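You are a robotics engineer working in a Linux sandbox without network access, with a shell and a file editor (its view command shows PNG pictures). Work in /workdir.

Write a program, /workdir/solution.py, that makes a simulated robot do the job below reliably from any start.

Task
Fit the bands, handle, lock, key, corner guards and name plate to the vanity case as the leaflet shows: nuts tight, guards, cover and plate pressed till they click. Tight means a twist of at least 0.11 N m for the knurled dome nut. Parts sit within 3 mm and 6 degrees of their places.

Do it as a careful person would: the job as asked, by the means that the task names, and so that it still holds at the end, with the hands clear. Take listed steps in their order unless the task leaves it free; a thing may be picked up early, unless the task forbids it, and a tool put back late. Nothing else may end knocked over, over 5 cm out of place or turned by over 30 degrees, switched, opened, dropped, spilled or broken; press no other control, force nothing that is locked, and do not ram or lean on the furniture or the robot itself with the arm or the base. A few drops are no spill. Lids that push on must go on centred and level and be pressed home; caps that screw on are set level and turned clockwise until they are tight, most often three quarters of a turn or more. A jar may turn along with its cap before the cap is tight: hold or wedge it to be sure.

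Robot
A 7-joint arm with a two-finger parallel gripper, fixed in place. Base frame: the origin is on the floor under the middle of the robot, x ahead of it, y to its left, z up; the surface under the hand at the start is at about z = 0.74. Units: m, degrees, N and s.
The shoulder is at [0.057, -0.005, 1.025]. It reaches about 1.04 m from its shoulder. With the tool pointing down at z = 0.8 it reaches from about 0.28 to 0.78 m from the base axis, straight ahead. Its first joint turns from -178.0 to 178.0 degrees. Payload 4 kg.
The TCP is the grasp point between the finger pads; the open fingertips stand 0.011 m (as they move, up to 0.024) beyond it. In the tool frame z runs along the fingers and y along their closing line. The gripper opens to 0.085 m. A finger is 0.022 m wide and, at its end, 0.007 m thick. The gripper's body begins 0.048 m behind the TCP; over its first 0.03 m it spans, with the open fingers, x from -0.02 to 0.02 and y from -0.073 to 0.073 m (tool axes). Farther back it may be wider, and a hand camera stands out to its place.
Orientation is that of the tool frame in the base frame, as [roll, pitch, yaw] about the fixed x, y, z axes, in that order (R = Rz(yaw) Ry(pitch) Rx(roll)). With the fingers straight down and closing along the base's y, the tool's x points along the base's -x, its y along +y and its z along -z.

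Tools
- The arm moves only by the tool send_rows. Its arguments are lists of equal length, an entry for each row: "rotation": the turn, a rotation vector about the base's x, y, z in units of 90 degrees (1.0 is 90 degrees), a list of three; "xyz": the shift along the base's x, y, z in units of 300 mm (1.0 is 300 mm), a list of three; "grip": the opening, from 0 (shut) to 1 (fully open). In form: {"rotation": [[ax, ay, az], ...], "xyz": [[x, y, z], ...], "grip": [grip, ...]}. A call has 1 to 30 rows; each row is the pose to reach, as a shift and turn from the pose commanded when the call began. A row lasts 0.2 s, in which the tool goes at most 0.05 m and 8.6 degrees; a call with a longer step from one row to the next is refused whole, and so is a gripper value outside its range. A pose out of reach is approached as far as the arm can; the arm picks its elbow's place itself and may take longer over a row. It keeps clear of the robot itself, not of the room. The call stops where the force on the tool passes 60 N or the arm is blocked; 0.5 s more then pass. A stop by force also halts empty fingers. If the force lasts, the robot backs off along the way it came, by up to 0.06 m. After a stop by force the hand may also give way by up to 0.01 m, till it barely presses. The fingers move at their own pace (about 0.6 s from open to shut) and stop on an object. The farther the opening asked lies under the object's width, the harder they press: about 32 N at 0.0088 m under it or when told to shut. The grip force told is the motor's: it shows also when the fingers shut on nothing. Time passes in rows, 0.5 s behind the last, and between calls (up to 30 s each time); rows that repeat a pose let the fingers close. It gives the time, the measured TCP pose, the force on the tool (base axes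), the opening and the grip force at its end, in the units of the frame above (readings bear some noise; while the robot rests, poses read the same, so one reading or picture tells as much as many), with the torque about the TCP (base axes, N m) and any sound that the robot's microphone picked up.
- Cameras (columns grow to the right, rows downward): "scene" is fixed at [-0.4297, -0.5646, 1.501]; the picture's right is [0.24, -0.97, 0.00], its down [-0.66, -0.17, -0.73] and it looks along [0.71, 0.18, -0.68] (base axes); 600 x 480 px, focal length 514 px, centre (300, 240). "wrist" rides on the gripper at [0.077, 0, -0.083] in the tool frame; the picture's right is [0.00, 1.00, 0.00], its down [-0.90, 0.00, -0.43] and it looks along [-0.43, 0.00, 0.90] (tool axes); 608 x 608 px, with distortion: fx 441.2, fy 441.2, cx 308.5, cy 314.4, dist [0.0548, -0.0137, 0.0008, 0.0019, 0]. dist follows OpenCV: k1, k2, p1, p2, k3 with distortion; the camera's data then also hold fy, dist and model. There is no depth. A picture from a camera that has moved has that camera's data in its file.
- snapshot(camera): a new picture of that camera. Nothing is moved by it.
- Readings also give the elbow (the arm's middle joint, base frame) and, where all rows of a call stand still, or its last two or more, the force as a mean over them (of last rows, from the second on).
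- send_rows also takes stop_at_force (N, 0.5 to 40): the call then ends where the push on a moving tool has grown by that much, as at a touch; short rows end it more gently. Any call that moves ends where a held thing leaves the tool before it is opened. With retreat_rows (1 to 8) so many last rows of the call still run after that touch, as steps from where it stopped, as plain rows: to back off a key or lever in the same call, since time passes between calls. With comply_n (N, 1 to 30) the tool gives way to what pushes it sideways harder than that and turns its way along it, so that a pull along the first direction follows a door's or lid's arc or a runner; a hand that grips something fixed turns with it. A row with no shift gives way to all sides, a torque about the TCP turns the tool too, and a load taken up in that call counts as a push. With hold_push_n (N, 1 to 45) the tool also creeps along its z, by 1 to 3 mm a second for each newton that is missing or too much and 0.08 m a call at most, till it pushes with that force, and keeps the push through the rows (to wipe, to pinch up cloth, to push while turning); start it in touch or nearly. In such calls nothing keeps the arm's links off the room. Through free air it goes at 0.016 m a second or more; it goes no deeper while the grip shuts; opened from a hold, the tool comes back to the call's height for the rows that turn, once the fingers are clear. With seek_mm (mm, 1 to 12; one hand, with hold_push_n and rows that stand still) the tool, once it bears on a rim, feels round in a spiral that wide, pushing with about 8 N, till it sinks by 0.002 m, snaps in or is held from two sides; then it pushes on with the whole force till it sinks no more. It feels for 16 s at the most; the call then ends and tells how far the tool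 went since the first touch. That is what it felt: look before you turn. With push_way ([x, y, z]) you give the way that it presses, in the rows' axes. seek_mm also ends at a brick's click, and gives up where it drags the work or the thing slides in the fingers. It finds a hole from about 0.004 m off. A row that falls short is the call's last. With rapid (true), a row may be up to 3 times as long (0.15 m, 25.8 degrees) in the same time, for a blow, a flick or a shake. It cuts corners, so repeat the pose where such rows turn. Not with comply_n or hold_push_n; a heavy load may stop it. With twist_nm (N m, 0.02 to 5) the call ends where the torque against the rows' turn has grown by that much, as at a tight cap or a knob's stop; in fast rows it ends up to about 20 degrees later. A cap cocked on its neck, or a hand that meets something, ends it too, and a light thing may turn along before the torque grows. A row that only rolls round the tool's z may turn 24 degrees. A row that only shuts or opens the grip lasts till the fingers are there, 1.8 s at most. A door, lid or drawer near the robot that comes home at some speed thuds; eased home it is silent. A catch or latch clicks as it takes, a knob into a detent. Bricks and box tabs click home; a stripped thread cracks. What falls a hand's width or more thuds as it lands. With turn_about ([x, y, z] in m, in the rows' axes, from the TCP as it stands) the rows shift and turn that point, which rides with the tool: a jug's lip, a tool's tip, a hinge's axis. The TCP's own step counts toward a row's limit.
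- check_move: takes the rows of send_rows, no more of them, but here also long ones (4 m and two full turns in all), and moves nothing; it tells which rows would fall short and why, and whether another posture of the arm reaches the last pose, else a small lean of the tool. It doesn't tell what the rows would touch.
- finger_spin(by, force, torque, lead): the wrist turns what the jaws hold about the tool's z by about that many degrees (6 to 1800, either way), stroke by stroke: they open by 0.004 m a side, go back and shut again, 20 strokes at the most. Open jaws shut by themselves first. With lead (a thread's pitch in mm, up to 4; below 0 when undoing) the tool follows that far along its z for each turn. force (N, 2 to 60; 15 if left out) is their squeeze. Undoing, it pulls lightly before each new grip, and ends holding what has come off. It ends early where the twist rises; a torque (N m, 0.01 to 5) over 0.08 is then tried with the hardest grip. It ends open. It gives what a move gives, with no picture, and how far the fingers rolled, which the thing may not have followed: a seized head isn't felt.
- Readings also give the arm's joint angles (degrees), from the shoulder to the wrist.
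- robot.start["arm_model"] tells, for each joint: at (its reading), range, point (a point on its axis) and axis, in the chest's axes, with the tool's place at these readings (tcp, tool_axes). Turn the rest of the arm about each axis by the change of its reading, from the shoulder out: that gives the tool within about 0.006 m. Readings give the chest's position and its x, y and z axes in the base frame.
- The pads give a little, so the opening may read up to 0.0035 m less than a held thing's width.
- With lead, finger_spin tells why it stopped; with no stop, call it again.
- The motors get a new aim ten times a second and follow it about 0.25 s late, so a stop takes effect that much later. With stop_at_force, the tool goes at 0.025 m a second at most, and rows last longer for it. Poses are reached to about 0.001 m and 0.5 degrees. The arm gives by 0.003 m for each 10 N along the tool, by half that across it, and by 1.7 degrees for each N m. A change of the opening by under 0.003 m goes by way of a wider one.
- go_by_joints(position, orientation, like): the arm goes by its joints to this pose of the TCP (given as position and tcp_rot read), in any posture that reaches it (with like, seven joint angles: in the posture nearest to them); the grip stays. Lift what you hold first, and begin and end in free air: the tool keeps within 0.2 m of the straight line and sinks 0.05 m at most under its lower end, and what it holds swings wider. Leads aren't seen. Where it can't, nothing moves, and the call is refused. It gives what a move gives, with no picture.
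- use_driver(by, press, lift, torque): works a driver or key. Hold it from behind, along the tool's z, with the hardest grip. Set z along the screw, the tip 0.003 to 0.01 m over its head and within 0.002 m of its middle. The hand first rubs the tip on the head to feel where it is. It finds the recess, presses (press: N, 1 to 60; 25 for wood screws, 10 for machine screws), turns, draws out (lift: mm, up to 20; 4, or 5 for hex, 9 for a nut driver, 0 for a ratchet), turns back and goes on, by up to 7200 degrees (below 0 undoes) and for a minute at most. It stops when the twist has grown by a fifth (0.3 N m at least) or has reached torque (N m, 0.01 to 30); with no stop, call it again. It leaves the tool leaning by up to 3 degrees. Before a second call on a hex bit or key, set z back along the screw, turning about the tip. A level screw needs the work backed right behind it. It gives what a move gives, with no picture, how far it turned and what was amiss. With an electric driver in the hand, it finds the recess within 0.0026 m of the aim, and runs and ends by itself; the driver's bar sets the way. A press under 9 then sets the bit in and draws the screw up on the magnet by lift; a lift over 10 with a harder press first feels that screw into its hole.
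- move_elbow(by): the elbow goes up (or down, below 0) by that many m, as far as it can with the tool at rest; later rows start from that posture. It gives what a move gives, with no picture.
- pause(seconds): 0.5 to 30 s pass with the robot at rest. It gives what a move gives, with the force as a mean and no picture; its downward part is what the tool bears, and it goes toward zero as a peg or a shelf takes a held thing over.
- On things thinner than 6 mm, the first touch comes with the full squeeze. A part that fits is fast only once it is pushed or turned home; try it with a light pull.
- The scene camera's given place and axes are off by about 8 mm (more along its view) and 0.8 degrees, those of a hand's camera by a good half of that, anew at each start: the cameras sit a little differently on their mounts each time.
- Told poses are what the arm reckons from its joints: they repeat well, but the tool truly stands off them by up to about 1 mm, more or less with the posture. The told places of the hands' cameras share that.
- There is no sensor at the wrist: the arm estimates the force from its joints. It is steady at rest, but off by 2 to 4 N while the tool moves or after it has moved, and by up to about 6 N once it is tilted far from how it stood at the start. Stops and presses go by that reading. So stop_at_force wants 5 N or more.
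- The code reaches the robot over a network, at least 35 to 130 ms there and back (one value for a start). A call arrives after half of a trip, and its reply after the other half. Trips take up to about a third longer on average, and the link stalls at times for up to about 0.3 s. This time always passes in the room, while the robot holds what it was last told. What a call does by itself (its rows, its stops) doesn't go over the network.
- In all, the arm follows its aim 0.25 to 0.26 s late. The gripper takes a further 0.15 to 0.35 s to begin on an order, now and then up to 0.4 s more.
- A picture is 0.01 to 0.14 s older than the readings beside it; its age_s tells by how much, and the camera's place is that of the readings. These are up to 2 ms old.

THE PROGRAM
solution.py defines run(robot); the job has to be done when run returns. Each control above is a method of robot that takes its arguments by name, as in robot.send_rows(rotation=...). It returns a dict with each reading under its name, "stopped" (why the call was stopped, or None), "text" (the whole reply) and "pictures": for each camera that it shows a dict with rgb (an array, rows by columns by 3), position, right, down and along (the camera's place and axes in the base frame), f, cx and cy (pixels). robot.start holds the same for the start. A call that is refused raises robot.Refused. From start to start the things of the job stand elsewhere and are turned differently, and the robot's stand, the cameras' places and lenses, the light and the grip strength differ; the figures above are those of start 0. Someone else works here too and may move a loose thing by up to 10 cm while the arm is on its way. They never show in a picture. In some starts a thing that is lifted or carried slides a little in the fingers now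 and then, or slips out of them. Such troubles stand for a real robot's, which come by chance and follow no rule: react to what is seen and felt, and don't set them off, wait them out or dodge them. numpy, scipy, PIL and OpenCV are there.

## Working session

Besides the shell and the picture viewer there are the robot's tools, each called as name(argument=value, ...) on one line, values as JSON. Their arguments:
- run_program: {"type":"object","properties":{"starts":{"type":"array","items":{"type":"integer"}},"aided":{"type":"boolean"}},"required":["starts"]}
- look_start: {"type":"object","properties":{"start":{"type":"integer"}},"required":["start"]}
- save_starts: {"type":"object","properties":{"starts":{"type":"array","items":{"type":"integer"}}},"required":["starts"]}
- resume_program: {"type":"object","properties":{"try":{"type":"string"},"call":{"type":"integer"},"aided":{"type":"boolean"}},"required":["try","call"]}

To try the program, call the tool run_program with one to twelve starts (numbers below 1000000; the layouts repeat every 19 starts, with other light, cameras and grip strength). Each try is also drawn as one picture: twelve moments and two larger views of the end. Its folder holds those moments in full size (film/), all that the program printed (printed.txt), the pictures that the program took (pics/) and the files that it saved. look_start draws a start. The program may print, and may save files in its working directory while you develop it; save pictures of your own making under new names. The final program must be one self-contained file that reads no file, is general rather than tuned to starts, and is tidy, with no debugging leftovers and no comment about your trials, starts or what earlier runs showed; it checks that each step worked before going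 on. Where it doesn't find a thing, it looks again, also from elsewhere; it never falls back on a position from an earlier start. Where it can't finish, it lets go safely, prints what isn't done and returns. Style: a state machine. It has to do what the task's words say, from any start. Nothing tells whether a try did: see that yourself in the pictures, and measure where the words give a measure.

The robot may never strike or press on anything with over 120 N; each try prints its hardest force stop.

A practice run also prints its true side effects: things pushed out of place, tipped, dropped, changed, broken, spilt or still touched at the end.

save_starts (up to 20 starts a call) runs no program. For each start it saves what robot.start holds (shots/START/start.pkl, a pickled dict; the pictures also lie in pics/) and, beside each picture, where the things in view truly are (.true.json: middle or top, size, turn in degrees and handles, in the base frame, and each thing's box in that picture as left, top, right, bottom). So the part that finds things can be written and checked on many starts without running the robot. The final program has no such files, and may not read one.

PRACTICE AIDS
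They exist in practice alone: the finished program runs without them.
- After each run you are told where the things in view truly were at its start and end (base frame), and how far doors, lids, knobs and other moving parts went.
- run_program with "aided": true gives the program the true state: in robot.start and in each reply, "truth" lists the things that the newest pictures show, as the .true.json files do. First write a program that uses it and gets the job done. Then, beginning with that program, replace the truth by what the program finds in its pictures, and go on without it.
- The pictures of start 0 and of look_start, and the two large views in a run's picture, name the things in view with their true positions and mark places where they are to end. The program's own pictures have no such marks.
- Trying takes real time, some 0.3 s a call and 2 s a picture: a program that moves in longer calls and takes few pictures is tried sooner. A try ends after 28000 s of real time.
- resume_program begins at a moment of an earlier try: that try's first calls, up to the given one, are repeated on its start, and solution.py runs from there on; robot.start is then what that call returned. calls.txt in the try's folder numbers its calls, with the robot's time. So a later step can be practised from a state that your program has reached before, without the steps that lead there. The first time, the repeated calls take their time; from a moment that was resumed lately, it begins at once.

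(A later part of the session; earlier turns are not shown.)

```bash
cd /workdir && cat src/d_view.py; cat dev/hooks.py; cat dev/replay.py; cat dev/sum.sh dev/L.sh
```

```text
# ---------------------------------------------------------------- pictures

FAINT_EDGE = 4.0
DIRECTIONS = 12


def remembering(count):
    """Keep the last few results of a function of big arrays, which are told apart by their identity."""
    def decorate(function):
        kept = {}

        def call(*arguments):
            key = tuple(map(id, arguments))
            kept[key] = kept.pop(key, None) or (function(*arguments), arguments)
            if len(kept) > count:
                del kept[next(iter(kept))]
            return kept[key][0]
        return call
    return decorate


@remembering(6)
def colours(rgb):
    """A picture in Lab, smoothed and scaled for finding edges."""
    lab = cv2.cvtColor(rgb.astype(np.float32) / 255, cv2.COLOR_RGB2Lab)
    return np.dstack([cv2.GaussianBlur(lab[..., 0], (0, 0), 0.7),
                      cv2.GaussianBlur(lab[..., 1:], (0, 0), 0.9) * np.float32([1.7, 1])])


@remembering(3)
def edge_maps(rgb, mask, slack):
    """For each of several directions, how near every pixel is to an edge within the mask that faces that way."""
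    gx = cv2.Sobel(colours(rgb), cv2.CV_32F, 1, 0, scale=0.25)
    gy = cv2.Sobel(colours(rgb), cv2.CV_32F, 0, 1, scale=0.25)
    xx, yy, xy = (cv2.GaussianBlur(sum(cv2.split(a * b)), (0, 0), 0.8) for a, b in ((gx, gx), (gy, gy), (gx, gy)))
    power = np.hypot(xx - yy, 2 * xy)
    clear = mask * power / (power + FAINT_EDGE ** 2)
    facing = np.arctan2(2 * xy, xx - yy)
    disc = cv2.getStructuringElement(cv2.MORPH_ELLIPSE, (2 * (slack // 2) + 1,) * 2)
    maps = np.empty((DIRECTIONS, *mask.shape), np.uint8)
    for k in range(DIRECTIONS):
        agree = np.maximum(np.cos(facing - 2 * np.pi * k / DIRECTIONS), 0) ** 3
        maps[k] = 255 * cv2.GaussianBlur(cv2.dilate(clear * agree, disc), (0, 0), slack / 2)
    return maps


class View:
    """One picture with the pose of its camera."""

    def __init__(self, picture):
        axes = np.c_[picture["right"], picture["down"], picture["along"]]
        self.camera = pose(Rotation.from_matrix(axes).as_matrix(), picture["position"])
        self.tool, self.fingers = None, []
        self.focal = np.array([picture["f"], picture.get("fy", picture["f"])])
        self.centre = np.array([picture["cx"], picture["cy"]]) - 0.5
        self.lens = np.array(picture.get("dist", np.zeros(5)), float)
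        self.rgb = np.ascontiguousarray(picture["rgb"], np.uint8)
        self.whole = np.pad(np.ones(np.subtract(self.rgb.shape[:2], (8, 6)), np.uint8), ((5, 3), (3, 3)))
        self.open = self.whole.copy()
        self.screens = []
        self.cast, self._materials = np.zeros(2), {}

    @property
    def eye(self):
        return self.camera[:3, 3]

    def pixels(self, points):
        """Where points given in the camera's frame show."""
        xy = np.clip(points[..., :2] / np.maximum(points[..., 2:], 1e-3), -1.5, 1.5)
        x, y = xy[..., 0], xy[..., 1]
        k1, k2, p1, p2, k3 = self.lens
        r = x * x + y * y
        scale = 1 + r * (k1 + r * (k2 + r * k3))
        return np.stack([x * scale + 2 * p1 * x * y + p2 * (r + 2 * x * x),
                         y * scale + p1 * (r + 2 * y * y) + 2 * p2 * x * y], -1) * self.focal + self.centre

    def project(self, points):
        return self.pixels(apply(inv(self.camera), points))

    def rays(self, pixels):
        flat = (np.asarray(pixels, float).reshape(-1, 1, 2) - self.centre) / self.focal
        xy = cv2.undistortPoints(flat, np.eye(3), self.lens).reshape(-1, 2)
        rays = unit(np.c_[xy, np.ones(len(xy))]) @ self.camera[:3, :3].T
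        return rays.reshape(*np.shape(pixels)[:-1], 3)

    def on_level(self, pixels, z):
        rays = self.rays(pixels)
        return self.eye + rays * (z - self.eye[2]) / np.minimum(rays[..., 2:], -1e-3)

    def cover_of(self, solids):
        """The mask of the pixels that convex solids cover."""
        mask = np.zeros_like(self.whole)
        for corners in solids:
            cv2.fillConvexPoly(mask, cv2.convexHull(np.round(self.project(corners)).astype(np.int32)), 1)
        return mask

    def blank(self, solids):
        self.open = self.open & (1 - cv2.dilate(self.cover_of(solids), np.ones((9, 9), np.uint8)))

    def screened(self, screens):
        """The same picture, in which these solids hide what is behind them."""
        view = copy.copy(self)
        view.screens = screens
        return view

    def among_fingers(self, screens):
        """The same picture, for a thing in the hand."""
        view = self.screened(screens + [planes_of(corners) for corners in self.fingers])
        view.open = self.whole
        return view

    def traced(self, mask):
        """The same picture, with no edges but those of a mask."""
        view = copy.copy(self)
        view.rgb = np.dstack([cv2.GaussianBlur(np.uint8(80 + 88 * mask), (0, 0), 0.7)] * 3)
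        return view

    def tints(self):
        """For each pixel the logarithms of red over green, of green over blue, and of green."""
        red, green, blue = cv2.split(np.log(cv2.GaussianBlur(self.rgb.astype(np.float32), (0, 0), 0.8) + 8))
        return np.array([red - green - self.cast[0], green - blue - self.cast[1], green], np.float32)

    def balance(self, cast):
        self.cast, self._materials = cast, {}

    def material(self, name):
        """The mask of the pixels that have the colour of a material."""
        if not self._materials:
            red, yellow, light = self.tints()
            warm = (red > 0.08) & (yellow > 0.25) & (yellow - red < 0.4) & (red - yellow < 0.1)
            green = np.uint8((red < -0.09) & (yellow > 0.07) & (yellow < 0.4) & (light > 3.6))
            _, labels, stats, _ = cv2.connectedComponentsWithStats(green)
            expanse = cv2.dilate(green & (stats[labels, 4] > 0.03 * green.size), np.ones((5, 5), np.uint8))
            masks = dict(
                table=green & (red > -0.3) & (light > 4.2), red=np.uint8(red - yellow > 0.27), wood=np.uint8(warm),
                paper=np.uint8((np.abs(red) < 0.08) & (np.abs(yellow - 0.07) < 0.09) & (light > 4.7)),
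                print=cv2.morphologyEx(np.uint8(red > -0.09), cv2.MORPH_CLOSE, np.ones((7, 7))),
                brass=self._patches(yellow - np.maximum(red, 0) > 0.42),
                leather=self._patches(warm & (red > 0.28)),
                dark=self._patches((yellow < 0.04) & (red < 0.08) & (light < 4.9)),
                steel=self._patches((red < 0.14) & (yellow < 0.28) & (yellow > 0) & (light > 4.3) & (expanse == 0)))
            self._materials.update({key: np.packbits(mask) for key, mask in masks.items()})
        return np.unpackbits(self._materials[name], count=self.open.size).reshape(self.open.shape)

    def _patches(self, mask):
        """The mask with its specks left out and its holes filled."""
        mask = cv2.morphologyEx(np.uint8(mask), cv2.MORPH_CLOSE, np.ones((3, 3))) & self.open
        outlines, _ = cv2.findContours(mask, cv2.RETR_EXTERNAL, cv2.CHAIN_APPROX_SIMPLE)
        small = [line for line in outlines if cv2.contourArea(line) < 0.06 * mask.size]
        return cv2.morphologyEx(cv2.drawContours(mask, small, -1, 1, -1), cv2.MORPH_OPEN, np.ones((5, 5)))

    def shows(self, pixels, mask=None):
        rows, columns = self.open.shape
        u = np.clip(np.round(pixels[..., 0]).astype(int), 0, columns - 1)
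        v = np.clip(np.round(pixels[..., 1]).astype(int), 0, rows - 1)
        return (self.open if mask is None else mask)[v, u] > 0

    def outline(self, shape, T):
        """The edge samples of a thing at T that show: indices, pixels, normals, weights (px)."""
        seen, weight = shape.edges_from(apply(inv(T), self.eye))
        points = apply(T, shape.point[seen])
        pixels = self.project(points)
        along = self.project(points + shape.along[seen] @ T[:3, :3].T) - pixels
        keep = self.shows(pixels)
        for planes in self.screens:
            keep &= ~shadowed(planes, points, self.eye, 0.0)
        weight = weight * np.linalg.norm(along, axis=1)
        return seen[keep], pixels[keep], unit(along[keep, ::-1] * (1, -1)), weight[keep]

    def edges_near(self, pixels, normals, bright, reach):
        """For each sample the likeliest edge across it: its offset (px) and how clear it is (0 to 1)."""
        step = 0.5 if reach < 6 else 1.0
        lag = round(1 / step)
        offsets = np.arange(-reach - 3, reach + 3.01, step)
        grid = pixels[:, None] + offsets[:, None] * normals[:, None]
        sideways = (normals[:, ::-1] * (1, -1))[:, None]
        profile = sum(cv2.remap(colours(self.rgb), (grid + k * sideways).astype(np.float32), None, cv2.INTER_CUBIC,
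                                borderMode=cv2.BORDER_REPLICATE) for k in (-1.5, 0, 1.5)) / 3
        strength = np.linalg.norm(np.roll(profile, -lag, 1) - np.roll(profile, lag, 1), axis=2)
        pale = profile[..., 0] - 0.3 * profile[..., 1]
        flanks = np.roll(pale, 3 * lag, 1), np.roll(pale, -3 * lag, 1)
        ridge = (pale - sum(flanks) / 2) * (pale > np.maximum(*flanks) + 0.5)
        strength = np.where(bright[:, None], np.maximum(2 * ridge, 0), strength)
        before, after = np.roll(strength, 1, 1), np.roll(strength, -1, 1)
        clear = strength ** 2 / (strength ** 2 + FAINT_EDGE ** 2)
        peak = (strength >= before) & (strength > after) & (np.abs(offsets) <= reach)
        liking = peak * clear * strength ** 0.25 * np.exp(-(offsets / reach) ** 2)
        pick = np.arange(len(pixels)), liking.argmax(axis=1)
        bend = np.minimum(before[pick] + after[pick] - 2 * strength[pick], -1e-6)
        between_steps = np.clip((before[pick] - after[pick]) / (2 * bend), -0.5, 0.5)
        return offsets[pick[1]] + step * between_steps, clear[pick] * peak[pick]


# ---------------------------------------------------------------- fitting shapes to pictures

@dataclass
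class Fit:
    pose: np.ndarray
    score: float = 0.0      # the share of the outline that lies on edges
    length: float = 0.0     # the length of outline that shows (px)
    doubt: np.ndarray = None    # the covariance of the step that led to the pose


def leeway(across, up, tilt, spin):
    """How far a pose may be off: mm across and up, degrees of tilt and of spin."""
    return np.r_[across * MM, across * MM, up * MM, np.radians([tilt, tilt, spin])]


def agreement(shape, views, T, within=1.2, stress=(1, 1)):
    """The share of the outline of a thing at T that lies on edges, and that outline's length.

    stress is how much the edges count that face along the picture's rows and along its columns.
    """
    on_edge = length = 0.0
    for view in views:
        seen, pixels, normals, weight = view.outline(shape, T)
        if len(seen):
            offset, clear = view.edges_near(pixels, normals, shape.bright[seen], 3)
            weight = weight * np.linalg.norm(normals * stress, axis=1)
            on_edge += np.sum(weight * clear * np.exp(-0.5 * (offset / within) ** 2))
            length += weight.sum()
    return on_edge / max(length, 1.0), length


def nearness(shape, view, T):
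    """A rough measure of how near the outline of a thing at T is to edges that run its way."""
    _, pixels, normals, weight = view.outline(shape, T)
    u, v = np.round(pixels).astype(int).T
    ways = np.round(np.arctan2(normals[:, 1], normals[:, 0]) / np.pi * DIRECTIONS).astype(int) % DIRECTIONS
    return weight @ edge_maps(view.rgb, view.open, 7)[ways, v, u] / (weight.sum() + 30)


def fit(shape, views, guess, sigma, reaches=(8, 5, 3, 2), axes=None, start=None):
    """Slide a thing from a guessed pose until its outline lies on the edges in the pictures.

    sigma is the leeway of the guess, taken in the frame axes (at first the base's, through the thing).
    """
    axes = shift(*apply(guess, shape.middle)) if axes is None else axes
    local = inv(axes) @ guess
    step = np.zeros(6)
    if start is not None:
        away = inv(axes) @ start @ inv(local)
        step = np.r_[away[:3, 3], rotvec(away)]
    prior = np.diag(1 / np.square(sigma))
    normal_matrix = prior
    for reach in reaches:
        here = axes @ nudge(step)
        nearby = [axes @ nudge(step + d) for d in np.eye(6) * 1e-5]
        rows = []
        for view in views:
            seen, pixels, normals, weight = view.outline(shape, here @ local)
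            if len(seen) < 4:
                continue
            offset, clear = view.edges_near(pixels, normals, shape.bright[seen], reach)
            points = apply(local, shape.point[seen])
            slopes = np.einsum("kij,ij->ik", view.project(np.array([apply(T, points) for T in nearby])) - pixels, normals)
            rows.append(np.c_[slopes / 1e-5, offset, weight * clear])
        if not rows:
            break
        table = np.vstack(rows)
        slopes, offset, weight = table[:, :6], table[:, 6], table[:, 7] * EDGE_WORTH
        change = np.zeros(6)
        for scale in (1.0, 0.6, 0.4, 0.3, 0.3):
            trust = weight / (1 + ((offset - slopes @ change) / (scale * reach)) ** 2) ** 1.5
            normal_matrix = slopes.T @ (slopes * trust[:, None]) + prior
            change = np.linalg.solve(normal_matrix, slopes.T @ (trust * offset) - prior @ step)
        step = step + change
    T = axes @ nudge(step) @ local
    return Fit(T, *agreement(shape, views, T), np.linalg.inv(normal_matrix))


EDGE_WORTH = 0.5


def search(shape, view, guesses, radius, slack=3, count=3):
    """Shift each guessed pose sideways by up to radius (m); give the few that lie best on edges."""
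    maps = edge_maps(view.rgb, view.open, slack)
    found = []
    for T in guesses:
        seen, pixels, normals, weight = view.outline(shape, T)
        if len(seen) < 8:
            continue
        middle = apply(T, shape.middle)
        span = int(radius * view.focal[0] / np.linalg.norm(middle - view.eye)) + 1
        even = np.searchsorted(np.cumsum(weight), (np.arange(90) + 0.5) / 90 * weight.sum())
        ways = np.round(np.arctan2(normals[even, 1], normals[even, 0]) / np.pi * DIRECTIONS).astype(int)
        total = np.zeros((2 * span + 1, 2 * span + 1), np.uint16)
        for (u, v), way in zip((np.round(pixels[even]).astype(int) - span).tolist(), (ways % DIRECTIONS).tolist()):
            patch = maps[way, max(v, 0):v + 2 * span + 1, max(u, 0):u + 2 * span + 1]
            top, left = max(-v, 0), max(-u, 0)
            total[top:top + patch.shape[0], left:left + patch.shape[1]] += patch
        _, best, _, place = cv2.minMaxLoc(total)
        there = view.on_level(view.project(middle) + place - span, middle[2])
        found.append((best / 90 / 255, moved(T, there - middle)))
    chosen = []
    for score, T in sorted(found, key=lambda item: -item[0]):
        if all(d > 0.3 * shape.radius or a > 20 for d, a in (gap(T, other.pose) for other in chosen)):
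            chosen.append(Fit(T, score))
        if len(chosen) == count:
            break
    return chosen




import pickle, time as _time, traceback
np.set_printoptions(precision=3, suppress=True, linewidth=200)
_LOG = {"f": None, "n": 0, "t": 0.0, "shots": 0, "dir": "."}
def _fmt(x):
    if isinstance(x, Fit): return "Fit(%.2f %d %s)" % (x.score, x.length, _fmt(x.pose))
    if isinstance(x, Part): return "\n   <%s %.2f %s>" % (x.kind.name, x.score, _fmt(x.pose))
    if isinstance(x, np.ndarray) and x.shape == (4, 4):
        if gap(x, np.eye(4))[1] < 20: return "[%.2f %.2f %.2f | %.1f %.1f %.1f]" % (*x[:3, 3] * 1000, *np.degrees(rotvec(x)))
        return "[%.1f %.1f %.1f y%.1f t%.1f]" % (*x[:3, 3] * 1000, heading(x[:3, 0]), lean(x[:3, 2]))
    if isinstance(x, float): return "%.3f" % x
    if isinstance(x, (tuple, list)): return "(" + " ".join(map(_fmt, x)) + ")"
    return str(x)
def dbg(*a, show=False):
    line = "%d %.0fs " % (_LOG["n"], _LOG["t"]) + " ".join(map(_fmt, a))
    if _LOG["f"]: _LOG["f"].write(line + "\n"); _LOG["f"].flush()
    elif _LOG.get("print"): print(line)
def shot(view, items, tag):
    if not _LOG["f"]: return
    outs = [view.outline(s, T)[1] for s, T in items]
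    px = view.project(apply(items[0][1], items[0][0].corners)).clip(0, 608); c = (px.min(0) + px.max(0)) / 2; r = np.ptp(px, axis=0).max() / 2 + 25
    k = 250 / r; M = np.array([[k, 0, 250 - c[0] * k], [0, k, 250 - c[1] * k]]); im = cv2.warpAffine(view.rgb, M, (500, 500), flags=cv2.INTER_CUBIC)
    for p, col in zip(outs, [(0, 255, 255), (255, 0, 255), (0, 0, 255)] * 9):
        for q in p @ M[:, :2].T + M[:, 2]: cv2.circle(im, (int(q[0] * 16), int(q[1] * 16)), 12, col, -1, cv2.LINE_AA, 4)
    cv2.putText(im, "%d %s" % (_LOG["n"], tag), (3, 16), 0, 0.55, (255, 255, 255), 1, cv2.LINE_AA)
    _LOG.setdefault("ims", []).append((_LOG["n"], tag, cv2.imencode(".jpg", im)[1]))
def _mem():
    except Exception: return [0, 9999]
class _Spy:
    def __init__(s, robot): s.r = robot; s.start = robot.start; s.Refused = robot.Refused; s.calls = [("start", {}, s.slim(robot.start))]
    def slim(s, r):
        r = dict(r); r["pictures"] = {c: {k: v for k, v in p.items() if k != "rgb"} for c, p in (r.get("pictures") or {}).items()}; return r
    def __getattr__(s, name):
        def call(**kw):
            if _mem()[1] < 250: dbg("LOW MEMORY", _mem()); raise MemoryError
            try: r = getattr(s.r, name)(**kw)
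            except s.Refused as e: s.calls.append((name, kw, str(e))); dbg("   REFUSED", name, e); raise
            s.calls.append((name, kw, s.slim(r))); _LOG["n"] += 1; _LOG["t"] = r.get("time", _LOG["t"])
            if "position" in r:
                dbg("   .", name, len(kw.get("grip", [])), {k: v for k, v in kw.items() if k not in ("rotation", "xyz", "grip", "position", "orientation", "like")} or "",
                    "w%.1f" % (r["gripper_width"] * 1000), "F", np.array(r["wrist_force"]).round(1), "Mz", r["wrist_torque"][2], "z%.1f" % (r["position"][2] * 1000), "q", ",".join("%d" % x for x in r["joint angles"]), (r["stopped"] or "")[8:70],
                    *["%s=%s" % (k, v) for k, v in r.items() if k not in s.start and not k.startswith(("joints allow", "stopped", "mean force")) and k not in ("stopped", "text", "truth")])
            return r
        return call
def keep(job, name):
    import io
    names = {id(v): k for k, v in globals().items() if isinstance(v, (Shape, Kind))}
    names.update({id(v.shape): k + ".shape" for k, v in globals().items() if isinstance(v, Kind)})
    memo = {}
    def plain(x):
        if id(x) in memo: return memo[id(x)]
        if id(x) in names or isinstance(x, (View, _Spy)): return x
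        if isinstance(x, (list, tuple)): o = memo[id(x)] = type(x)(map(plain, x)); return o
        if isinstance(x, (Job, Arm, Table, Thing, Grasp, Pinch, Fit)):
            o = memo[id(x)] = {"__c": type(x).__name__}; o.update({k: plain(v) for k, v in vars(x).items()}); return o
        return x
    class P(pickle.Pickler):
        def persistent_id(s, x): return "-" if isinstance(x, (View, _Spy, Enum, Exception)) else names.get(id(x))
    if name == "CHOOSE": dbg("mem", _mem(), _time.strftime("%H:%M:%S"), _time.process_time())
    if _LOG["f"]: b = io.BytesIO(); P(b).dump(plain(job)); _LOG.setdefault("states", []).append((_LOG["n"], name, b.getvalue()))
def run(robot):
    _LOG["f"] = open("log.txt", "w"); spy = _Spy(robot); t = _time.process_time()
    try: Job(spy).run()
    except Exception: dbg(traceback.format_exc()); print(traceback.format_exc()[-400:])
    dbg("cpu", _time.process_time() - t, "mem", _mem())
    pickle.dump(spy.calls, open("calls.pkl", "wb")); pickle.dump(_LOG.get("ims", []), open("shots.pkl", "wb")); pickle.dump(_LOG.get("states", []), open("states.pkl", "wb"))
"replay(run, upto) -> Job after the recorded calls; pictures come from the run's pics/"
from lib import *
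import lib, sys
class End(BaseException): pass
def calls_of(run):
    C=pickle.load(open(f'/workdir/runs/{run}/calls.pkl','rb')); files=[f for f in sorted(glob.glob(f'/workdir/runs/{run}/pics/*.png'),key=lambda f:int(os.path.basename(f).split('_')[0])) if '/000_' not in f]
    for c,f in zip([c for c in C if c[0]=='snapshot'],files): c[2]['file']=f
    return C
def withpic(c):
    r=dict(c[2]); cam=c[1]['camera']; r['pictures']={cam:dict(r['pictures'][cam],rgb=np.array(Image.open(r['file']).convert('RGB')))}; return r
class Fake:
    class Refused(Exception): pass
    def __init__(s,run,upto=10**9): s.C=calls_of(run); s.start=s.C[0][2]; s.i=0; s.n=0; s.upto=upto
    def __getattr__(s,name):
        def call(**kw):
            s.i+=1
            if s.i>=len(s.C) or s.n>=s.upto: raise End()
            c=s.C[s.i]
            if c[0]!=name: print('diverged at',s.n,name,c[0]); raise End()
            if isinstance(c[2],str): raise s.Refused(c[2])
            s.n+=1; lib._LOG['n']=s.n
            return withpic(c) if name=='snapshot' else c[2]
        return call
class Unp(pickle.Unpickler):
    def persistent_load(s,k): return None if k=='-' else eval(k,vars(lib))
def state(run,n):
    "the job as it stood at the last change of state at or before call n; job.V(k) is the view taken as call k"
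    import io
    S=[x for x in pickle.load(open(f'/workdir/runs/{run}/states.pkl','rb')) if x[0]<=n][-1]; d=Unp(io.BytesIO(S[2])).load(); memo={}
    def build(x):
        if id(x) in memo: return memo[id(x)]
        if isinstance(x,dict) and '__c' in x:
            o=memo[id(x)]=object.__new__(getattr(lib,x['__c'])); o.__dict__.update({k:build(v) for k,v in x.items() if k!='__c'}); return o
        if isinstance(x,(list,tuple)): o=memo[id(x)]=type(x)(map(build,x)); return o
        return x
    job=build(d); C=[c for c in calls_of(run) if not isinstance(c[2],str)]
    def V(k):
        class R:
            start=[c[2] for c in C[:k] if 'position' in c[2]][-1]
            def snapshot(s,camera): return withpic(C[k])
        a=Arm(R()); a.camera_error=job.arm.camera_error; v=a.look(); v.balance(job.cast); return v
    job.V=V; job.C=C; job.shots=[k for k,c in enumerate(C) if c[0]=='snapshot' and c[1]['camera']=='wrist']; job.at=S[:2]; lib._LOG['print']=True
    return job
#!/bin/bash
# sum.sh RUN [pattern]
for d in /workdir/runs/$1_start*; do echo "--- $(basename $d) $(tail -1 $d/log.txt)"; grep -E "${2:-SETBACK|SLID|SOUGHT|PUSHED|PRESSED|Trace|Error|thud|crack|REFUSED}" $d/log.txt | sed -e 's/   \. .*heard=/heard=/' | cut -c1-${3:-130}; done
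#!/bin/bash
awk -v a=$2 -v b=$3 '$1+0>=a && $1+0<=b' /workdir/runs/$1/log.txt | grep -vE "${4:-^$}" | sed -e 's/the force on the tool changed.*aske[d]*/touch/' -e "s/'stop_at_force': /saf /" -e "s/, 'push_way': \[0, 0, -1\]//" -e 's/send_rows/rows/' -e 's/ Mz [-0-9.]*//' | cut -c1-${5:-190}
```

```bash
cd /workdir && dev/L.sh 020_start4 822 842 '' 170; echo ....; dev/L.sh 020_start4 868 900 '^[0-9]+ [0-9]+s    \.' 170; for s in 0 2 4 9; do grep -h "nut rest" runs/020_start$s/log.txt | cut -d' ' -f1,5,6 | tr '\n' ';'; echo; done
```

```text
822 1786s    . rows 6  w49.9 F [ 1.8  0.4 -2.6] z969.2 q -81,48,1,45,0,85,40 
823 1788s    . go_by_joints 0  w49.9 F [ 0.5  0.  -1.6] z969.5 q -52,57,2,27,-1,95,14 
824 1790s    . rows 3  w49.9 F [ 2.3  1.  -0.4] z893.4 q -52,60,1,35,-1,84,14 
825 1790s held Fit(0.83 955 [467.0 -542.4 871.7 y50.5 t0.5]) [0.11 -0.04 0.47 | 0.1 0.4 -0.0] alt 0.994 0.925 [-0.00 -0.03 0.63 | 0.1 0.2 -0.0]
825 1790s case Fit(0.93 964 [424.8 -508.2 824.5 y-129.3 t0.0]) [0.33 -0.27 -0.40 | 0.0 -0.0 0.0]
826 1791s    . rows 2  w49.9 F [ 1.8 -0.4 -0.3] z854.8 q -52,61,2,39,-1,79,14 
827 1791s held Fit(0.81 953 [466.8 -542.0 832.8 y50.5 t0.2]) [-0.27 0.01 0.30 | 0.0 -0.1 -0.0] alt 0.963 0.894 [-0.38 0.01 0.44 | -0.0 -0.3 -0.0]
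827 1791s case Fit(0.88 736 [425.3 -508.2 824.6 y-129.2 t0.0]) [-0.30 0.34 0.16 | -0.0 0.0 0.1]
827 1791s == INSERT name plate
828 1793s    . rows 1  w49.9 F [ 2.2 -0.2 -0.1] z852.7 q -52,61,2,39,-1,79,14 
829 1795s    . rows 6 {saf 6} w49.9 F [2.9 0.  0. ] z846.7 q -52,62,1,40,-1,78,14 in row 6: touch
829 1795s lowered name plate [-0.32 0.07 0.02 | -0.1 -0.0 -0.2] 0 stopped in row 6: th
830 1795s held Fit(0.82 784 [466.7 -542.4 824.5 y50.5 t0.1]) [-0.14 0.02 0.16 | -0.0 -0.1 0.0] alt 0.993 0.924 [-0.79 0.19 1.00 | -0.1 -0.6 -0.0]
830 1795s seated [-0.34 0.21 -0.14 | 0.0 0.0 -0.2]
830 1795s == PRESS name plate
831 1797s    . rows 4 {'hold_push_n': 10} w49.9 F [0.2 3.1 9.9] z846.5 q -52,61,1,40,-1,77,14 
832 1798s    . rows 1  w49.9 F [1.  1.8 6. ] z846.5 q -52,61,1,40,-1,77,14 
832 1798s PUSHED 10 -0.342 0
833 1799s    . rows 4 {'hold_push_n': 18} w49.9 F [-1.9  5.7 17.5] z846.5 q -52,61,1,40,-1,77,14 
834 1800s    . rows 1  w49.9 F [-0.3  3.5 11. ] z846.5 q -52,61,1,40,-1,77,14 
834 1800s PUSHED 18 -0.342 0
835 1802s    . rows 1  w55.1 F [ 2.1 -0.1 -0.4] z846.5 q -52,61,1,40,-1,77,14 
836 1803s    . rows 3  w55.1 F [ 2.4  0.  -1.1] z872.9 q -52,60,2,38,-1,81,14 
837 1804s    . rows 1  w35.9 F [ 1.9  0.1 -0.4] z872.6 q -52,61,1,37,-1,81,14 
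838 1806s    . rows 7 {saf 6} w35.9 F [ 2.2 -0.4  1.1] z855.4 q -52,61,1,38,-1,79,14 in row 7: touch heard=snap
839 1807s    . rows 2  w35.9 F [ 1.3  0.  -0.8] z872.8 q -52,60,2,38,-1,81,14 
839 1807s == VERIFY name plate
840 1807s case Fit(0.75 690 [425.7 -507.8 825.1 y-129.3 t0.0]) [-0.60 0.09 0.45 | 0.0 -0.0 -0.1]
840 1807s fitted name plate Fit(0.90 501 [467.1 -542.7 824.9 y50.5 t0.5]) [-0.75 -0.13 -0.19 | -0.5 -0.0 -0.2]
840 1807s == CHOOSE lock cover
840 1807s mem (254 3253) 19:48:34 133.129
840 1807s == INSPECT lock cover
841 1809s    . rows 4  w35.9 F [ 2.  -0.2 -0.4] z970.0 q -52,57,2,27,-1,95,14 
842 1813s    . go_by_joints 0  w35.9 F [2.2 0.  0.5] z969.1 q -91,23,0,93,-10,71,61 
....
868 1864s case Fit(0.37 763 [423.8 -509.7 824.9 y-129.3 t0.0]) [2.02 -0.22 -0.38 | 0.1 -0.0 -0.0]
868 1864s fitted lock cover Fit(0.94 487 [381.7 -473.0 824.8 y-129.1 t0.1]) [0.24 0.00 -0.50 | -0.0 -0.1 0.1]
868 1864s == CHOOSE key
868 1864s mem (254 3248) 19:49:33 135.539
868 1864s == INSPECT key
873 1874s match key Fit(0.50 538 [24.2 -661.8 749.1 y48.0 t2.3])
873 1874s refine Fit(0.70 538 [24.2 -661.9 749.1 y47.8 t2.3]) Fit(0.64 540 [25.1 -662.9 749.0 y48.2 t0.0])
873 1874s == PLAN key
873 1874s grasp key 2.200 [0.0 0.0 46.0 y-180.0 t180.0] 14.200 0.003 [0.00 -56.00 9.00 | 0.0 0.0 0.0] [381.9 -472.8 834.3 y-129.3 t0.1]
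873 1874s == PICK key
876 1877s refine Fit(0.55 713 [24.1 -661.9 749.1 y47.8 t2.3]) Fit(0.50 782 [24.4 -662.3 747.8 y48.5 t0.0])
876 1877s before grasp Fit(0.55 713 [24.1 -661.9 749.1 y47.8 t2.3]) (0.351 174.538)
876 1877s SETBACK PICK key the key has been moved
876 1877s == RECOVER key
877 1878s == CHOOSE key
877 1878s mem (254 3249) 19:49:44 136.300
877 1878s == INSPECT key
882 1884s match key Fit(0.66 510 [25.2 -664.1 748.8 y47.4 t1.7])
882 1884s refine Fit(0.67 510 [25.2 -664.1 748.8 y47.4 t1.7]) Fit(0.64 516 [24.9 -663.2 748.8 y47.4 t0.0])
882 1884s == PLAN key
882 1884s grasp key 2.200 [0.0 0.0 46.0 y0.0 t180.0] 14.200 0.351 [0.00 -56.00 9.00 | 0.0 0.0 0.0] [381.9 -472.8 834.3 y-129.3 t0.1]
882 1884s == PICK key
887 1901s refine Fit(0.64 684 [25.2 -664.0 748.7 y47.3 t1.6]) Fit(0.62 762 [25.0 -663.2 748.7 y47.4 t0.0])
887 1901s before grasp Fit(0.64 684 [25.2 -664.0 748.7 y47.3 t1.6]) (0.720 173.789)
889 1905s at grasp [-0.32 -0.19 -0.44 | 0.1 0.1 0.0]
891 1908s == ALIGN key
895 1924s held Fit(0.71 136 [382.4 -472.5 891.9 y-129.2 t0.9]) [0.15 0.29 0.04 | 0.3 -0.8 -0.1] alt 0.900 0.787 [-8.18 -0.40 3.21 | -0.4 14.7 0.1]
895 1924s case Fit(0.93 551 [425.1 -508.2 824.7 y-129.3 t0.0]) [0.01 -0.15 -0.53 | 0.1 -0.0 -0.0]
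895 1924s holder Fit(0.78 195 [381.8 -472.4 824.7 y50.9 t0.0]) [0.27 0.21 0.00 | -0.0 0.0 0.2]
897 1925s held Fit(0.77 156 [381.2 -472.3 852.0 y-129.0 t0.7]) [0.34 -0.04 0.04 | 0.2 -0.7 -0.1] alt 0.950 0.868 [1.44 -0.04 -1.50 | 0.3 -1.1 -0.2]
897 1925s case Fit(0.94 367 [425.1 -508.1 824.8 y-129.2 t0.0]) [-0.01 -0.05 0.09 | 0.0 0.0 0.0]
897 1925s holder Fit(0.60 165 [381.5 -472.9 824.8 y50.8 t0.0]) [-0.25 0.10 -0.00 | 0.0 -0.0 0.1]
897 1925s == INSERT key
899 1929s lowered key [-0.28 0.56 9.34 | 0.0 -0.0 0.2] 0 stopped in row 7: th
481 -0.200 -2.753;555 -0.300 -2.113;649 -0.500 -2.577;725 -0.400 -2.538;
418 -0.200 -2.602;503 -0.600 -2.264;577 -0.300 -2.596;658 -0.500 -2.273;
539 -0.100 -1.682;611 -0.300 -2.047;683 -0.400 -2.006;777 -0.500 -1.241;
523 0.100 -2.725;548 0.000 -2.725;620 0.000 -2.994;748 -0.100 -2.549;820 0.000 -2.685;
```

```bash
cd /workdir && for s in 0 2 4 9; do echo "--- $s"; awk '/== REVIEW/{f=1} f' runs/020_start$s/log.txt | grep -E "fitted|case|==" | sed -E 's/Fit\(([0-9.]+ [0-9]+) [^)]*\)/\1/' | cut -d' ' -f3- | sed 's/fitted //' | cut -c1-90 | tr '\n' ';'; echo; done
```

```text
--- 0
== REVIEW ();case 0.89 2255 [0.14 -0.39 -0.01 | 0.0 0.0 0.1];corner guard 0.82 524 [-0.21 -0.44 0.11 | -0.0 0.0 -0.4];corner guard 0.90 581 [-0.25 -0.39 -0.17 | -0.2 0.0 -0.6];corner guard 0.76 341 [-0.44 -0.16 0.08 | 0.1 -0.2 0.4];corner guard 0.87 230 [-0.16 -0.36 -0.01 | -0.1 0.0 -0.3];band 0.63 4085 [-0.55 -0.32 1.47 | 0.3 1.1 -0.1];band 0.55 2746 [-0.43 -0.17 -0.02 | 0.1 -1.2 0.5];saddle 0.71 502 [0.39 -0.92 0.17 | 0.1 -0.1 -0.3];saddle 0.76 250 [-0.56 -1.21 -0.05 | 0.0 -0.1 0.6];handle 0.76 2068 [0.20 -0.44 0.50 | 0.1 0.1 -0.2];bridge 0.77 1317 [-0.73 0.56 1.01 | 0.3 0.0 -0.2];bridge 0.76 920 [0.08 0.20 0.31 | 0.3 -0.1 -1.3];nut 0.65 357 [-0.14 0.02 0.44 | -0.0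 0.1 0.1];nut 0.70 356 [-0.02 0.21 0.42 | 0.0 -0.0 -0.0];nut 0.78 294 [-0.01 0.00 0.44 | -0.0 0.0 -0.0];nut 0.78 292 [-0.02 0.05 0.09 | -0.0 -0.0 -0.0];lock barrel 0.72 293 [0.09 -0.27 -0.36 | -0.0 -0.0 0.1];name plate 0.80 1350 [0.12 0.02 0.20 | 0.2 0.1 0.2];lock cover 0.85 1026 [0.09 -0.02 0.09 | -0.1 -0.3 -0.1];key 0.63 430 [-0.69 -0.88 0.41 | -0.3 -0.0 -1.0];== FINISH ();
--- 2
== REVIEW ();case 0.89 2540 [0.18 0.13 0.35 | -0.1 -0.0 -0.1];corner guard 0.92 261 [-0.55 -0.23 0.23 | -0.1 0.2 0.3];corner guard 0.88 554 [-0.43 -0.42 0.14 | -0.1 0.0 -0.2];corner guard 0.92 158 [-0.31 -0.03 0.01 | 0.1 -0.0 0.2];corner guard 0.79 672 [-0.26 -0.21 0.12 | 0.0 0.2 0.3];band 0.64 3217 [-0.39 0.07 -0.06 | -0.2 -1.6 -0.0];band 0.56 3824 [-0.24 -1.02 -0.62 | 0.2 0.5 -0.0];saddle 0.78 392 [0.41 -0.84 0.16 | 0.3 -0.0 -0.7];saddle 0.83 400 [0.81 -0.98 -0.25 | -0.0 0.0 0.1];handle 0.78 2040 [0.56 1.55 0.53 | 0.1 0.2 -0.1];bridge 0.77 1010 [0.65 -0.88 0.12 | -0.1 -0.2 -0.5];bridge 0.79 1053 [-0.29 0.92 0.10 | -0.0 -0.2 -0.6];nut 0.86 295 [0.17 -0.04 0.35 | -0.0 -0.0 0.2];nut 0.85 310 [0.15 -0.10 0.35 | -0.0 -0.0 0.0];nut 0.82 333 [0.22 -0.23 0.29 | -0.0 -0.1 -0.0];nut 0.80 358 [-0.14 -0.16 0.30 | -0.1 -0.0 -0.2];lock barrel 0.76 326 [-0.54 -0.24 -0.06 | -0.0 -0.0 -0.5];name plate 0.88 1361 [0.09 -0.15 -0.01 | -0.2 0.0 0.2];lock cover 0.92 779 [-0.10 -0.16 -0.15 | 0.0 -0.2 -0.1];key 0.84 405 [0.97 0.86 0.21 | -0.2 0.0 -0.2];== FINISH ();
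--- 4
== REVIEW ();case 0.73 2359 [0.12 -0.26 -0.04 | 0.1 0.1 -0.0];corner guard 0.72 439 [-0.39 -0.56 0.07 | -0.2 0.2 -0.2];corner guard 0.76 460 [-0.61 -2.44 0.09 | -0.1 0.1 0.4];corner guard 0.65 584 [-0.27 -0.48 -0.03 | 0.0 0.1 -0.2];corner guard 0.78 322 [-0.55 -0.27 0.33 | 0.1 -0.0 0.6];band 0.44 3481 [0.01 0.01 1.64 | -0.4 0.1 0.2];band 0.48 3802 [0.83 0.12 0.17 | -0.2 1.3 0.1];saddle 0.76 295 [-0.98 -0.83 -0.46 | 0.0 -0.1 -0.1];saddle 0.59 510 [-0.31 -1.16 0.18 | -0.1 0.0 0.4];handle 0.69 1916 [-3.18 1.26 0.60 | 0.3 0.1 0.5];== CENTRE ();== REVIEW ();case 0.82 2398 [0.09 -0.39 0.07 | -0.0 0.1 -0.1];corner guard 0.82 278 [-0.52 -0.60 0.26 | -0.1 -0.0 0.2];corner guard 0.85 384 [-0.20 -0.27 0.17 | -0.0 -0.0 0.0];corner guard 0.87 473 [-0.23 -0.20 -0.21 | 0.1 0.2 -0.0];corner guard 0.80 355 [-1.23 0.24 0.86 | 0.1 -0.1 0.5];band 0.60 3582 [0.20 0.39 0.58 | -0.1 -0.3 0.1];band 0.66 3470 [1.03 -0.18 0.27 | 0.1 1.4 -0.0];saddle 0.77 303 [-0.81 -1.00 -0.00 | 0.3 -0.0 0.1];saddle 0.76 377 [0.79 -1.23 0.06 | -0.1 -0.0 -0.3];handle 0.75 1957 [-0.66 1.25 1.23 | -0.0 -0.3 0.1];== CENTRE ();== REVIEW ();case 0.88 2402 [-0.14 0.32 0.12 | -0.1 -0.1 0.0];corner guard 0.81 285 [-0.55 -0.46 0.16 | -0.1 -0.0 0.2];corner guard 0.85 382 [-0.07 -0.43 0.20 | -0.1 -0.0 -0.1];corner guard 0.88 477 [-0.17 -0.25 -0.28 | 0.1 0.1 -0.0];corner guard 0.84 355 [-0.83 -0.18 0.58 | 0.0 -0.1 0.6];band 0.59 3430 [0.02 0.83 0.29 | -0.3 -0.7 0.1];band 0.67 3332 [0.78 0.23 0.11 | 0.0 1.4 0.0];saddle 0.78 300 [-0.93 -1.02 -0.04 | 0.1 0.0 0.2];saddle 0.73 510 [3.60 -1.24 -0.43 | 0.0 -0.2 0.1];handle 0.75 1961 [0.60 0.51 0.85 | 0.1 -0.1 0.1];bridge 0.74 1146 [-0.11 0.80 0.68 | -0.1 -0.2 -0.8];bridge 0.75 1116 [1.01 -0.71 0.76 | -0.1 0.0 -0.1];nut 0.82 305 [0.25 -0.01 0.64 | -0.0 -0.0 -0.0];nut 0.73 309 [0.16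 -0.02 0.65 | -0.0 0.0 -0.0];nut 0.84 326 [0.24 -0.28 0.71 | 0.0 0.0 -0.1];nut 0.78 325 [0.25 0.15 0.67 | 0.0 -0.0 0.0];lock barrel 0.78 294 [-0.23 0.39 0.10 | -0.0 0.0 -0.5];name plate 0.90 1333 [0.18 0.11 0.61 | -0.3 0.1 -0.2];lock cover 0.82 1060 [-0.18 0.20 0.46 | 0.4 0.1 0.0];key 0.69 403 [0.79 -2.37 0.48 | 0.4 -0.0 0.2];== FINISH ();
--- 9
== REVIEW ();case 0.84 2253 [0.33 0.27 -0.55 | -0.0 0.0 0.0];corner guard 0.82 267 [-0.12 -0.41 0.16 | 0.3 -0.0 -0.0];corner guard 0.95 49 [0.03 -0.20 -0.01 | 0.0 0.0 -0.4];corner guard 0.89 583 [0.23 -0.32 -0.57 | -0.2 0.1 -0.0];corner guard 0.82 523 [-0.23 0.24 -0.30 | -0.1 0.2 0.7];band 0.55 2782 [0.18 0.17 -0.43 | 0.3 1.3 0.1];band 0.58 4142 [-0.40 0.10 0.81 | 0.6 -0.8 -0.0];saddle 0.52 341 [-0.94 1.41 0.22 | 0.1 0.1 0.4];saddle 0.59 693 [-1.19 0.94 1.20 | 0.3 0.4 -0.5];handle 0.78 2140 [-0.30 -0.49 0.01 | 0.0 -0.2 -0.6];bridge 0.75 746 [-0.45 0.99 -0.22 | -0.0 0.1 -1.2];bridge 0.77 1479 [0.19 0.52 1.03 | 0.1 0.3 -0.2];nut 0.77 291 [0.44 -0.36 -0.09 | 0.0 0.0 0.2];nut 0.84 287 [0.38 0.29 0.03 | 0.0 0.0 0.2];nut 0.72 378 [-0.03 -0.29 -0.06 | -0.1 -0.0 0.3];nut 0.75 373 [0.36 -0.24 0.23 | -0.0 -0.0 -0.0];lock barrel 0.77 320 [-0.11 -0.46 -0.53 | 0.0 0.0 0.6];name plate 0.91 1126 [-0.31 0.02 -0.49 | 0.1 0.1 -0.2];lock cover 0.90 783 [-0.42 -0.21 -0.76 | -0.0 -0.0 -0.3];key 0.82 421 [0.15 -0.80 -0.27 | 0.0 -0.0 0.2];== FINISH ();
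```

```bash
cd /workdir && for s in 10 13 3 1; do echo "--- $s"; grep -E "SETBACK|SLID|SOUGHT|PUSHED|PRESSED|thud| grasp corner" runs/020_start$s/log.txt | sed -e 's/   \. .*heard=/heard=/' | cut -c1-170 | head -14; done
```

```text
--- 10
38 92s grasp corner guard 19 [-13.8 -13.7 28.1 y-135.0 t180.0] 31.000 1.113 [-150.0 -85.0 -1.0 y180.0 t0.0] [462.3 -248.8 824.8 y45.0 t0.1]
63 134s grasp corner guard 19 [-3.9 -3.9 25.3 y45.0 t120.0] 31.000 4.979 None [90.7 -512.2 771.4 y-140.0 t42.2]
85 166s grasp corner guard 19 [-9.6 -9.6 29.6 y45.0 t144.0] 31.000 2.896 [150.0 -85.0 -1.0 y-90.0 t0.0] [250.0 -461.3 824.5 y135.0 t0.0]
106 194s grasp corner guard 19 [-14.3 -14.7 29.5 y60.0 t168.0] 31.000 1.722 [-150.0 85.0 -1.0 y90.0 t0.0] [582.6 -369.8 824.7 y-45.0 t0.0]
136 247s SETBACK PLAN corner guard there is no way to take the corner guard
141 255s SETBACK PLAN corner guard there is no way to take the corner guard
146 262s SETBACK PLAN corner guard there is no way to take the corner guard
150 268s SETBACK PLAN corner guard there is no way to take the corner guard
157 282s SETBACK PLAN corner guard there is no way to take the corner guard
162 290s SETBACK PLAN corner guard there is no way to take the corner guard
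169 304s SETBACK PLAN corner guard there is no way to take the corner guard
174 311s SETBACK PLAN corner guard there is no way to take the corner guard
178 318s SETBACK PLAN corner guard there is no way to take the corner guard
183 326s SETBACK PLAN corner guard there is no way to take the corner guard
--- 13
38 95s grasp corner guard 19 [-13.8 -13.7 28.1 y-150.0 t180.0] 31.000 1.113 [-150.0 85.0 -1.0 y90.0 t0.0] [412.0 -200.0 824.0 y32.3 t0.1]
58 128s PUSHED 10 0.277 1
69 142s grasp corner guard 19 [-17.2 -17.2 28.8 y45.0 t174.0] 31.000 0.536 [150.0 -85.0 -1.0 y-90.0 t0.0] [428.7 -544.3 824.5 y-147.7 t0.0]
93 181s grasp corner guard 19 [-13.8 -13.7 28.1 y-150.0 t180.0] 31.000 1.248 [-150.0 -85.0 -1.0 y180.0 t0.0] [269.1 -290.6 824.1 y122.3 t0.0]
116 217s grasp corner guard 19 [-32.3 -13.8 -1.3 y-0.0 t48.0] 31.000 10.117 None [165.4 -521.4 752.1 y-134.4 t90.0]
122 225s SETBACK PICK corner guard the fingers have missed the corner guard
130 234s grasp corner guard 19 [-31.7 -8.9 -1.3 y165.0 t48.0] 31.000 10.310 None [171.7 -522.2 752.1 y-104.4 t90.0]
137 250s SETBACK PICK corner guard the fingers have met something
143 256s SETBACK INSPECT corner guard there is no free way for the hand
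146 259s SETBACK INSPECT corner guard there is no free way for the hand
148 260s SETBACK INSPECT corner guard there is no free way for the hand
150 262s SETBACK INSPECT corner guard there is no free way for the hand
152 263s SETBACK INSPECT corner guard there is no free way for the hand
154 265s SETBACK INSPECT corner guard there is no free way for the hand
--- 3
36 91s SETBACK INSPECT corner guard there is no free way for the hand
38 93s SETBACK INSPECT corner guard there is no free way for the hand
40 94s SETBACK INSPECT corner guard there is no free way for the hand
42 96s SETBACK INSPECT corner guard there is no free way for the hand
44 97s SETBACK INSPECT corner guard there is no free way for the hand
46 99s SETBACK INSPECT corner guard there is no free way for the hand
48 100s SETBACK INSPECT corner guard there is no free way for the hand
50 102s SETBACK INSPECT corner guard there is no free way for the hand
52 103s SETBACK INSPECT corner guard there is no free way for the hand
54 105s SETBACK INSPECT corner guard there is no free way for the hand
--- 1
40 95s grasp corner guard 19 [1.0 -9.8 23.5 y-165.0 t114.0] 31.000 5.371 None [122.2 -528.9 770.9 y-48.1 t42.2]
60 127s grasp corner guard 19 [-13.8 -13.7 28.1 y-150.0 t180.0] 31.000 1.113 [-150.0 -85.0 -1.0 y180.0 t0.0] [496.9 -284.9 824.2 y44.9 t0.1]
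85 165s grasp corner guard 19 [-13.8 -13.7 28.1 y-120.0 t180.0] 31.000 1.931 [150.0 -85.0 -1.0 y-90.0 t0.0] [284.1 -496.6 824.1 y134.8 t0.0]
110 204s grasp corner guard 19 [-13.8 -13.7 28.1 y-120.0 t180.0] 31.000 1.949 [-150.0 85.0 -1.0 y90.0 t0.0] [617.2 -405.3 824.0 y-45.1 t0.0]
138 256s grasp corner guard 19 [-10.7 -12.0 30.0 y-150.0 t150.0] 31.000 2.777 None [151.4 -534.5 770.9 y-74.9 t42.2]
146 272s SETBACK PICK corner guard the fingers have missed the corner guard
154 282s grasp corner guard 19 [-8.0 -8.0 28.9 y45.0 t138.0] 31.000 3.065 None [141.8 -542.1 770.9 y-134.9 t42.2]
176 321s grasp corner guard 19 [-9.6 -9.6 29.6 y45.0 t144.0] 31.000 2.813 None [141.8 -542.1 770.9 y-134.9 t42.2]
183 332s SETBACK PICK corner guard the part has slipped out of the fingers
195 349s grasp corner guard 19 [-9.6 -9.6 29.6 y45.0 t144.0] 31.000 2.840 None [131.6 -542.1 770.9 y-135.9 t42.2]
215 377s grasp corner guard 19 [-9.6 -9.6 29.6 y45.0 t144.0] 31.000 2.840 None [131.6 -542.1 770.9 y-135.9 t42.2]
233 400s grasp corner guard 19 [-9.6 -9.6 29.6 y45.0 t144.0] 31.000 2.840 None [131.6 -542.1 770.9 y-135.9 t42.2]
251 423s grasp corner guard 19 [-9.6 -9.6 29.6 y45.0 t144.0] 31.000 2.840 None [131.6 -542.1 770.9 y-135.9 t42.2]
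269 447s grasp corner guard 19 [-9.6 -9.6 29.6 y45.0 t144.0] 31.000 2.840 None [131.6 -542.1 770.9 y-135.9 t42.2]
```

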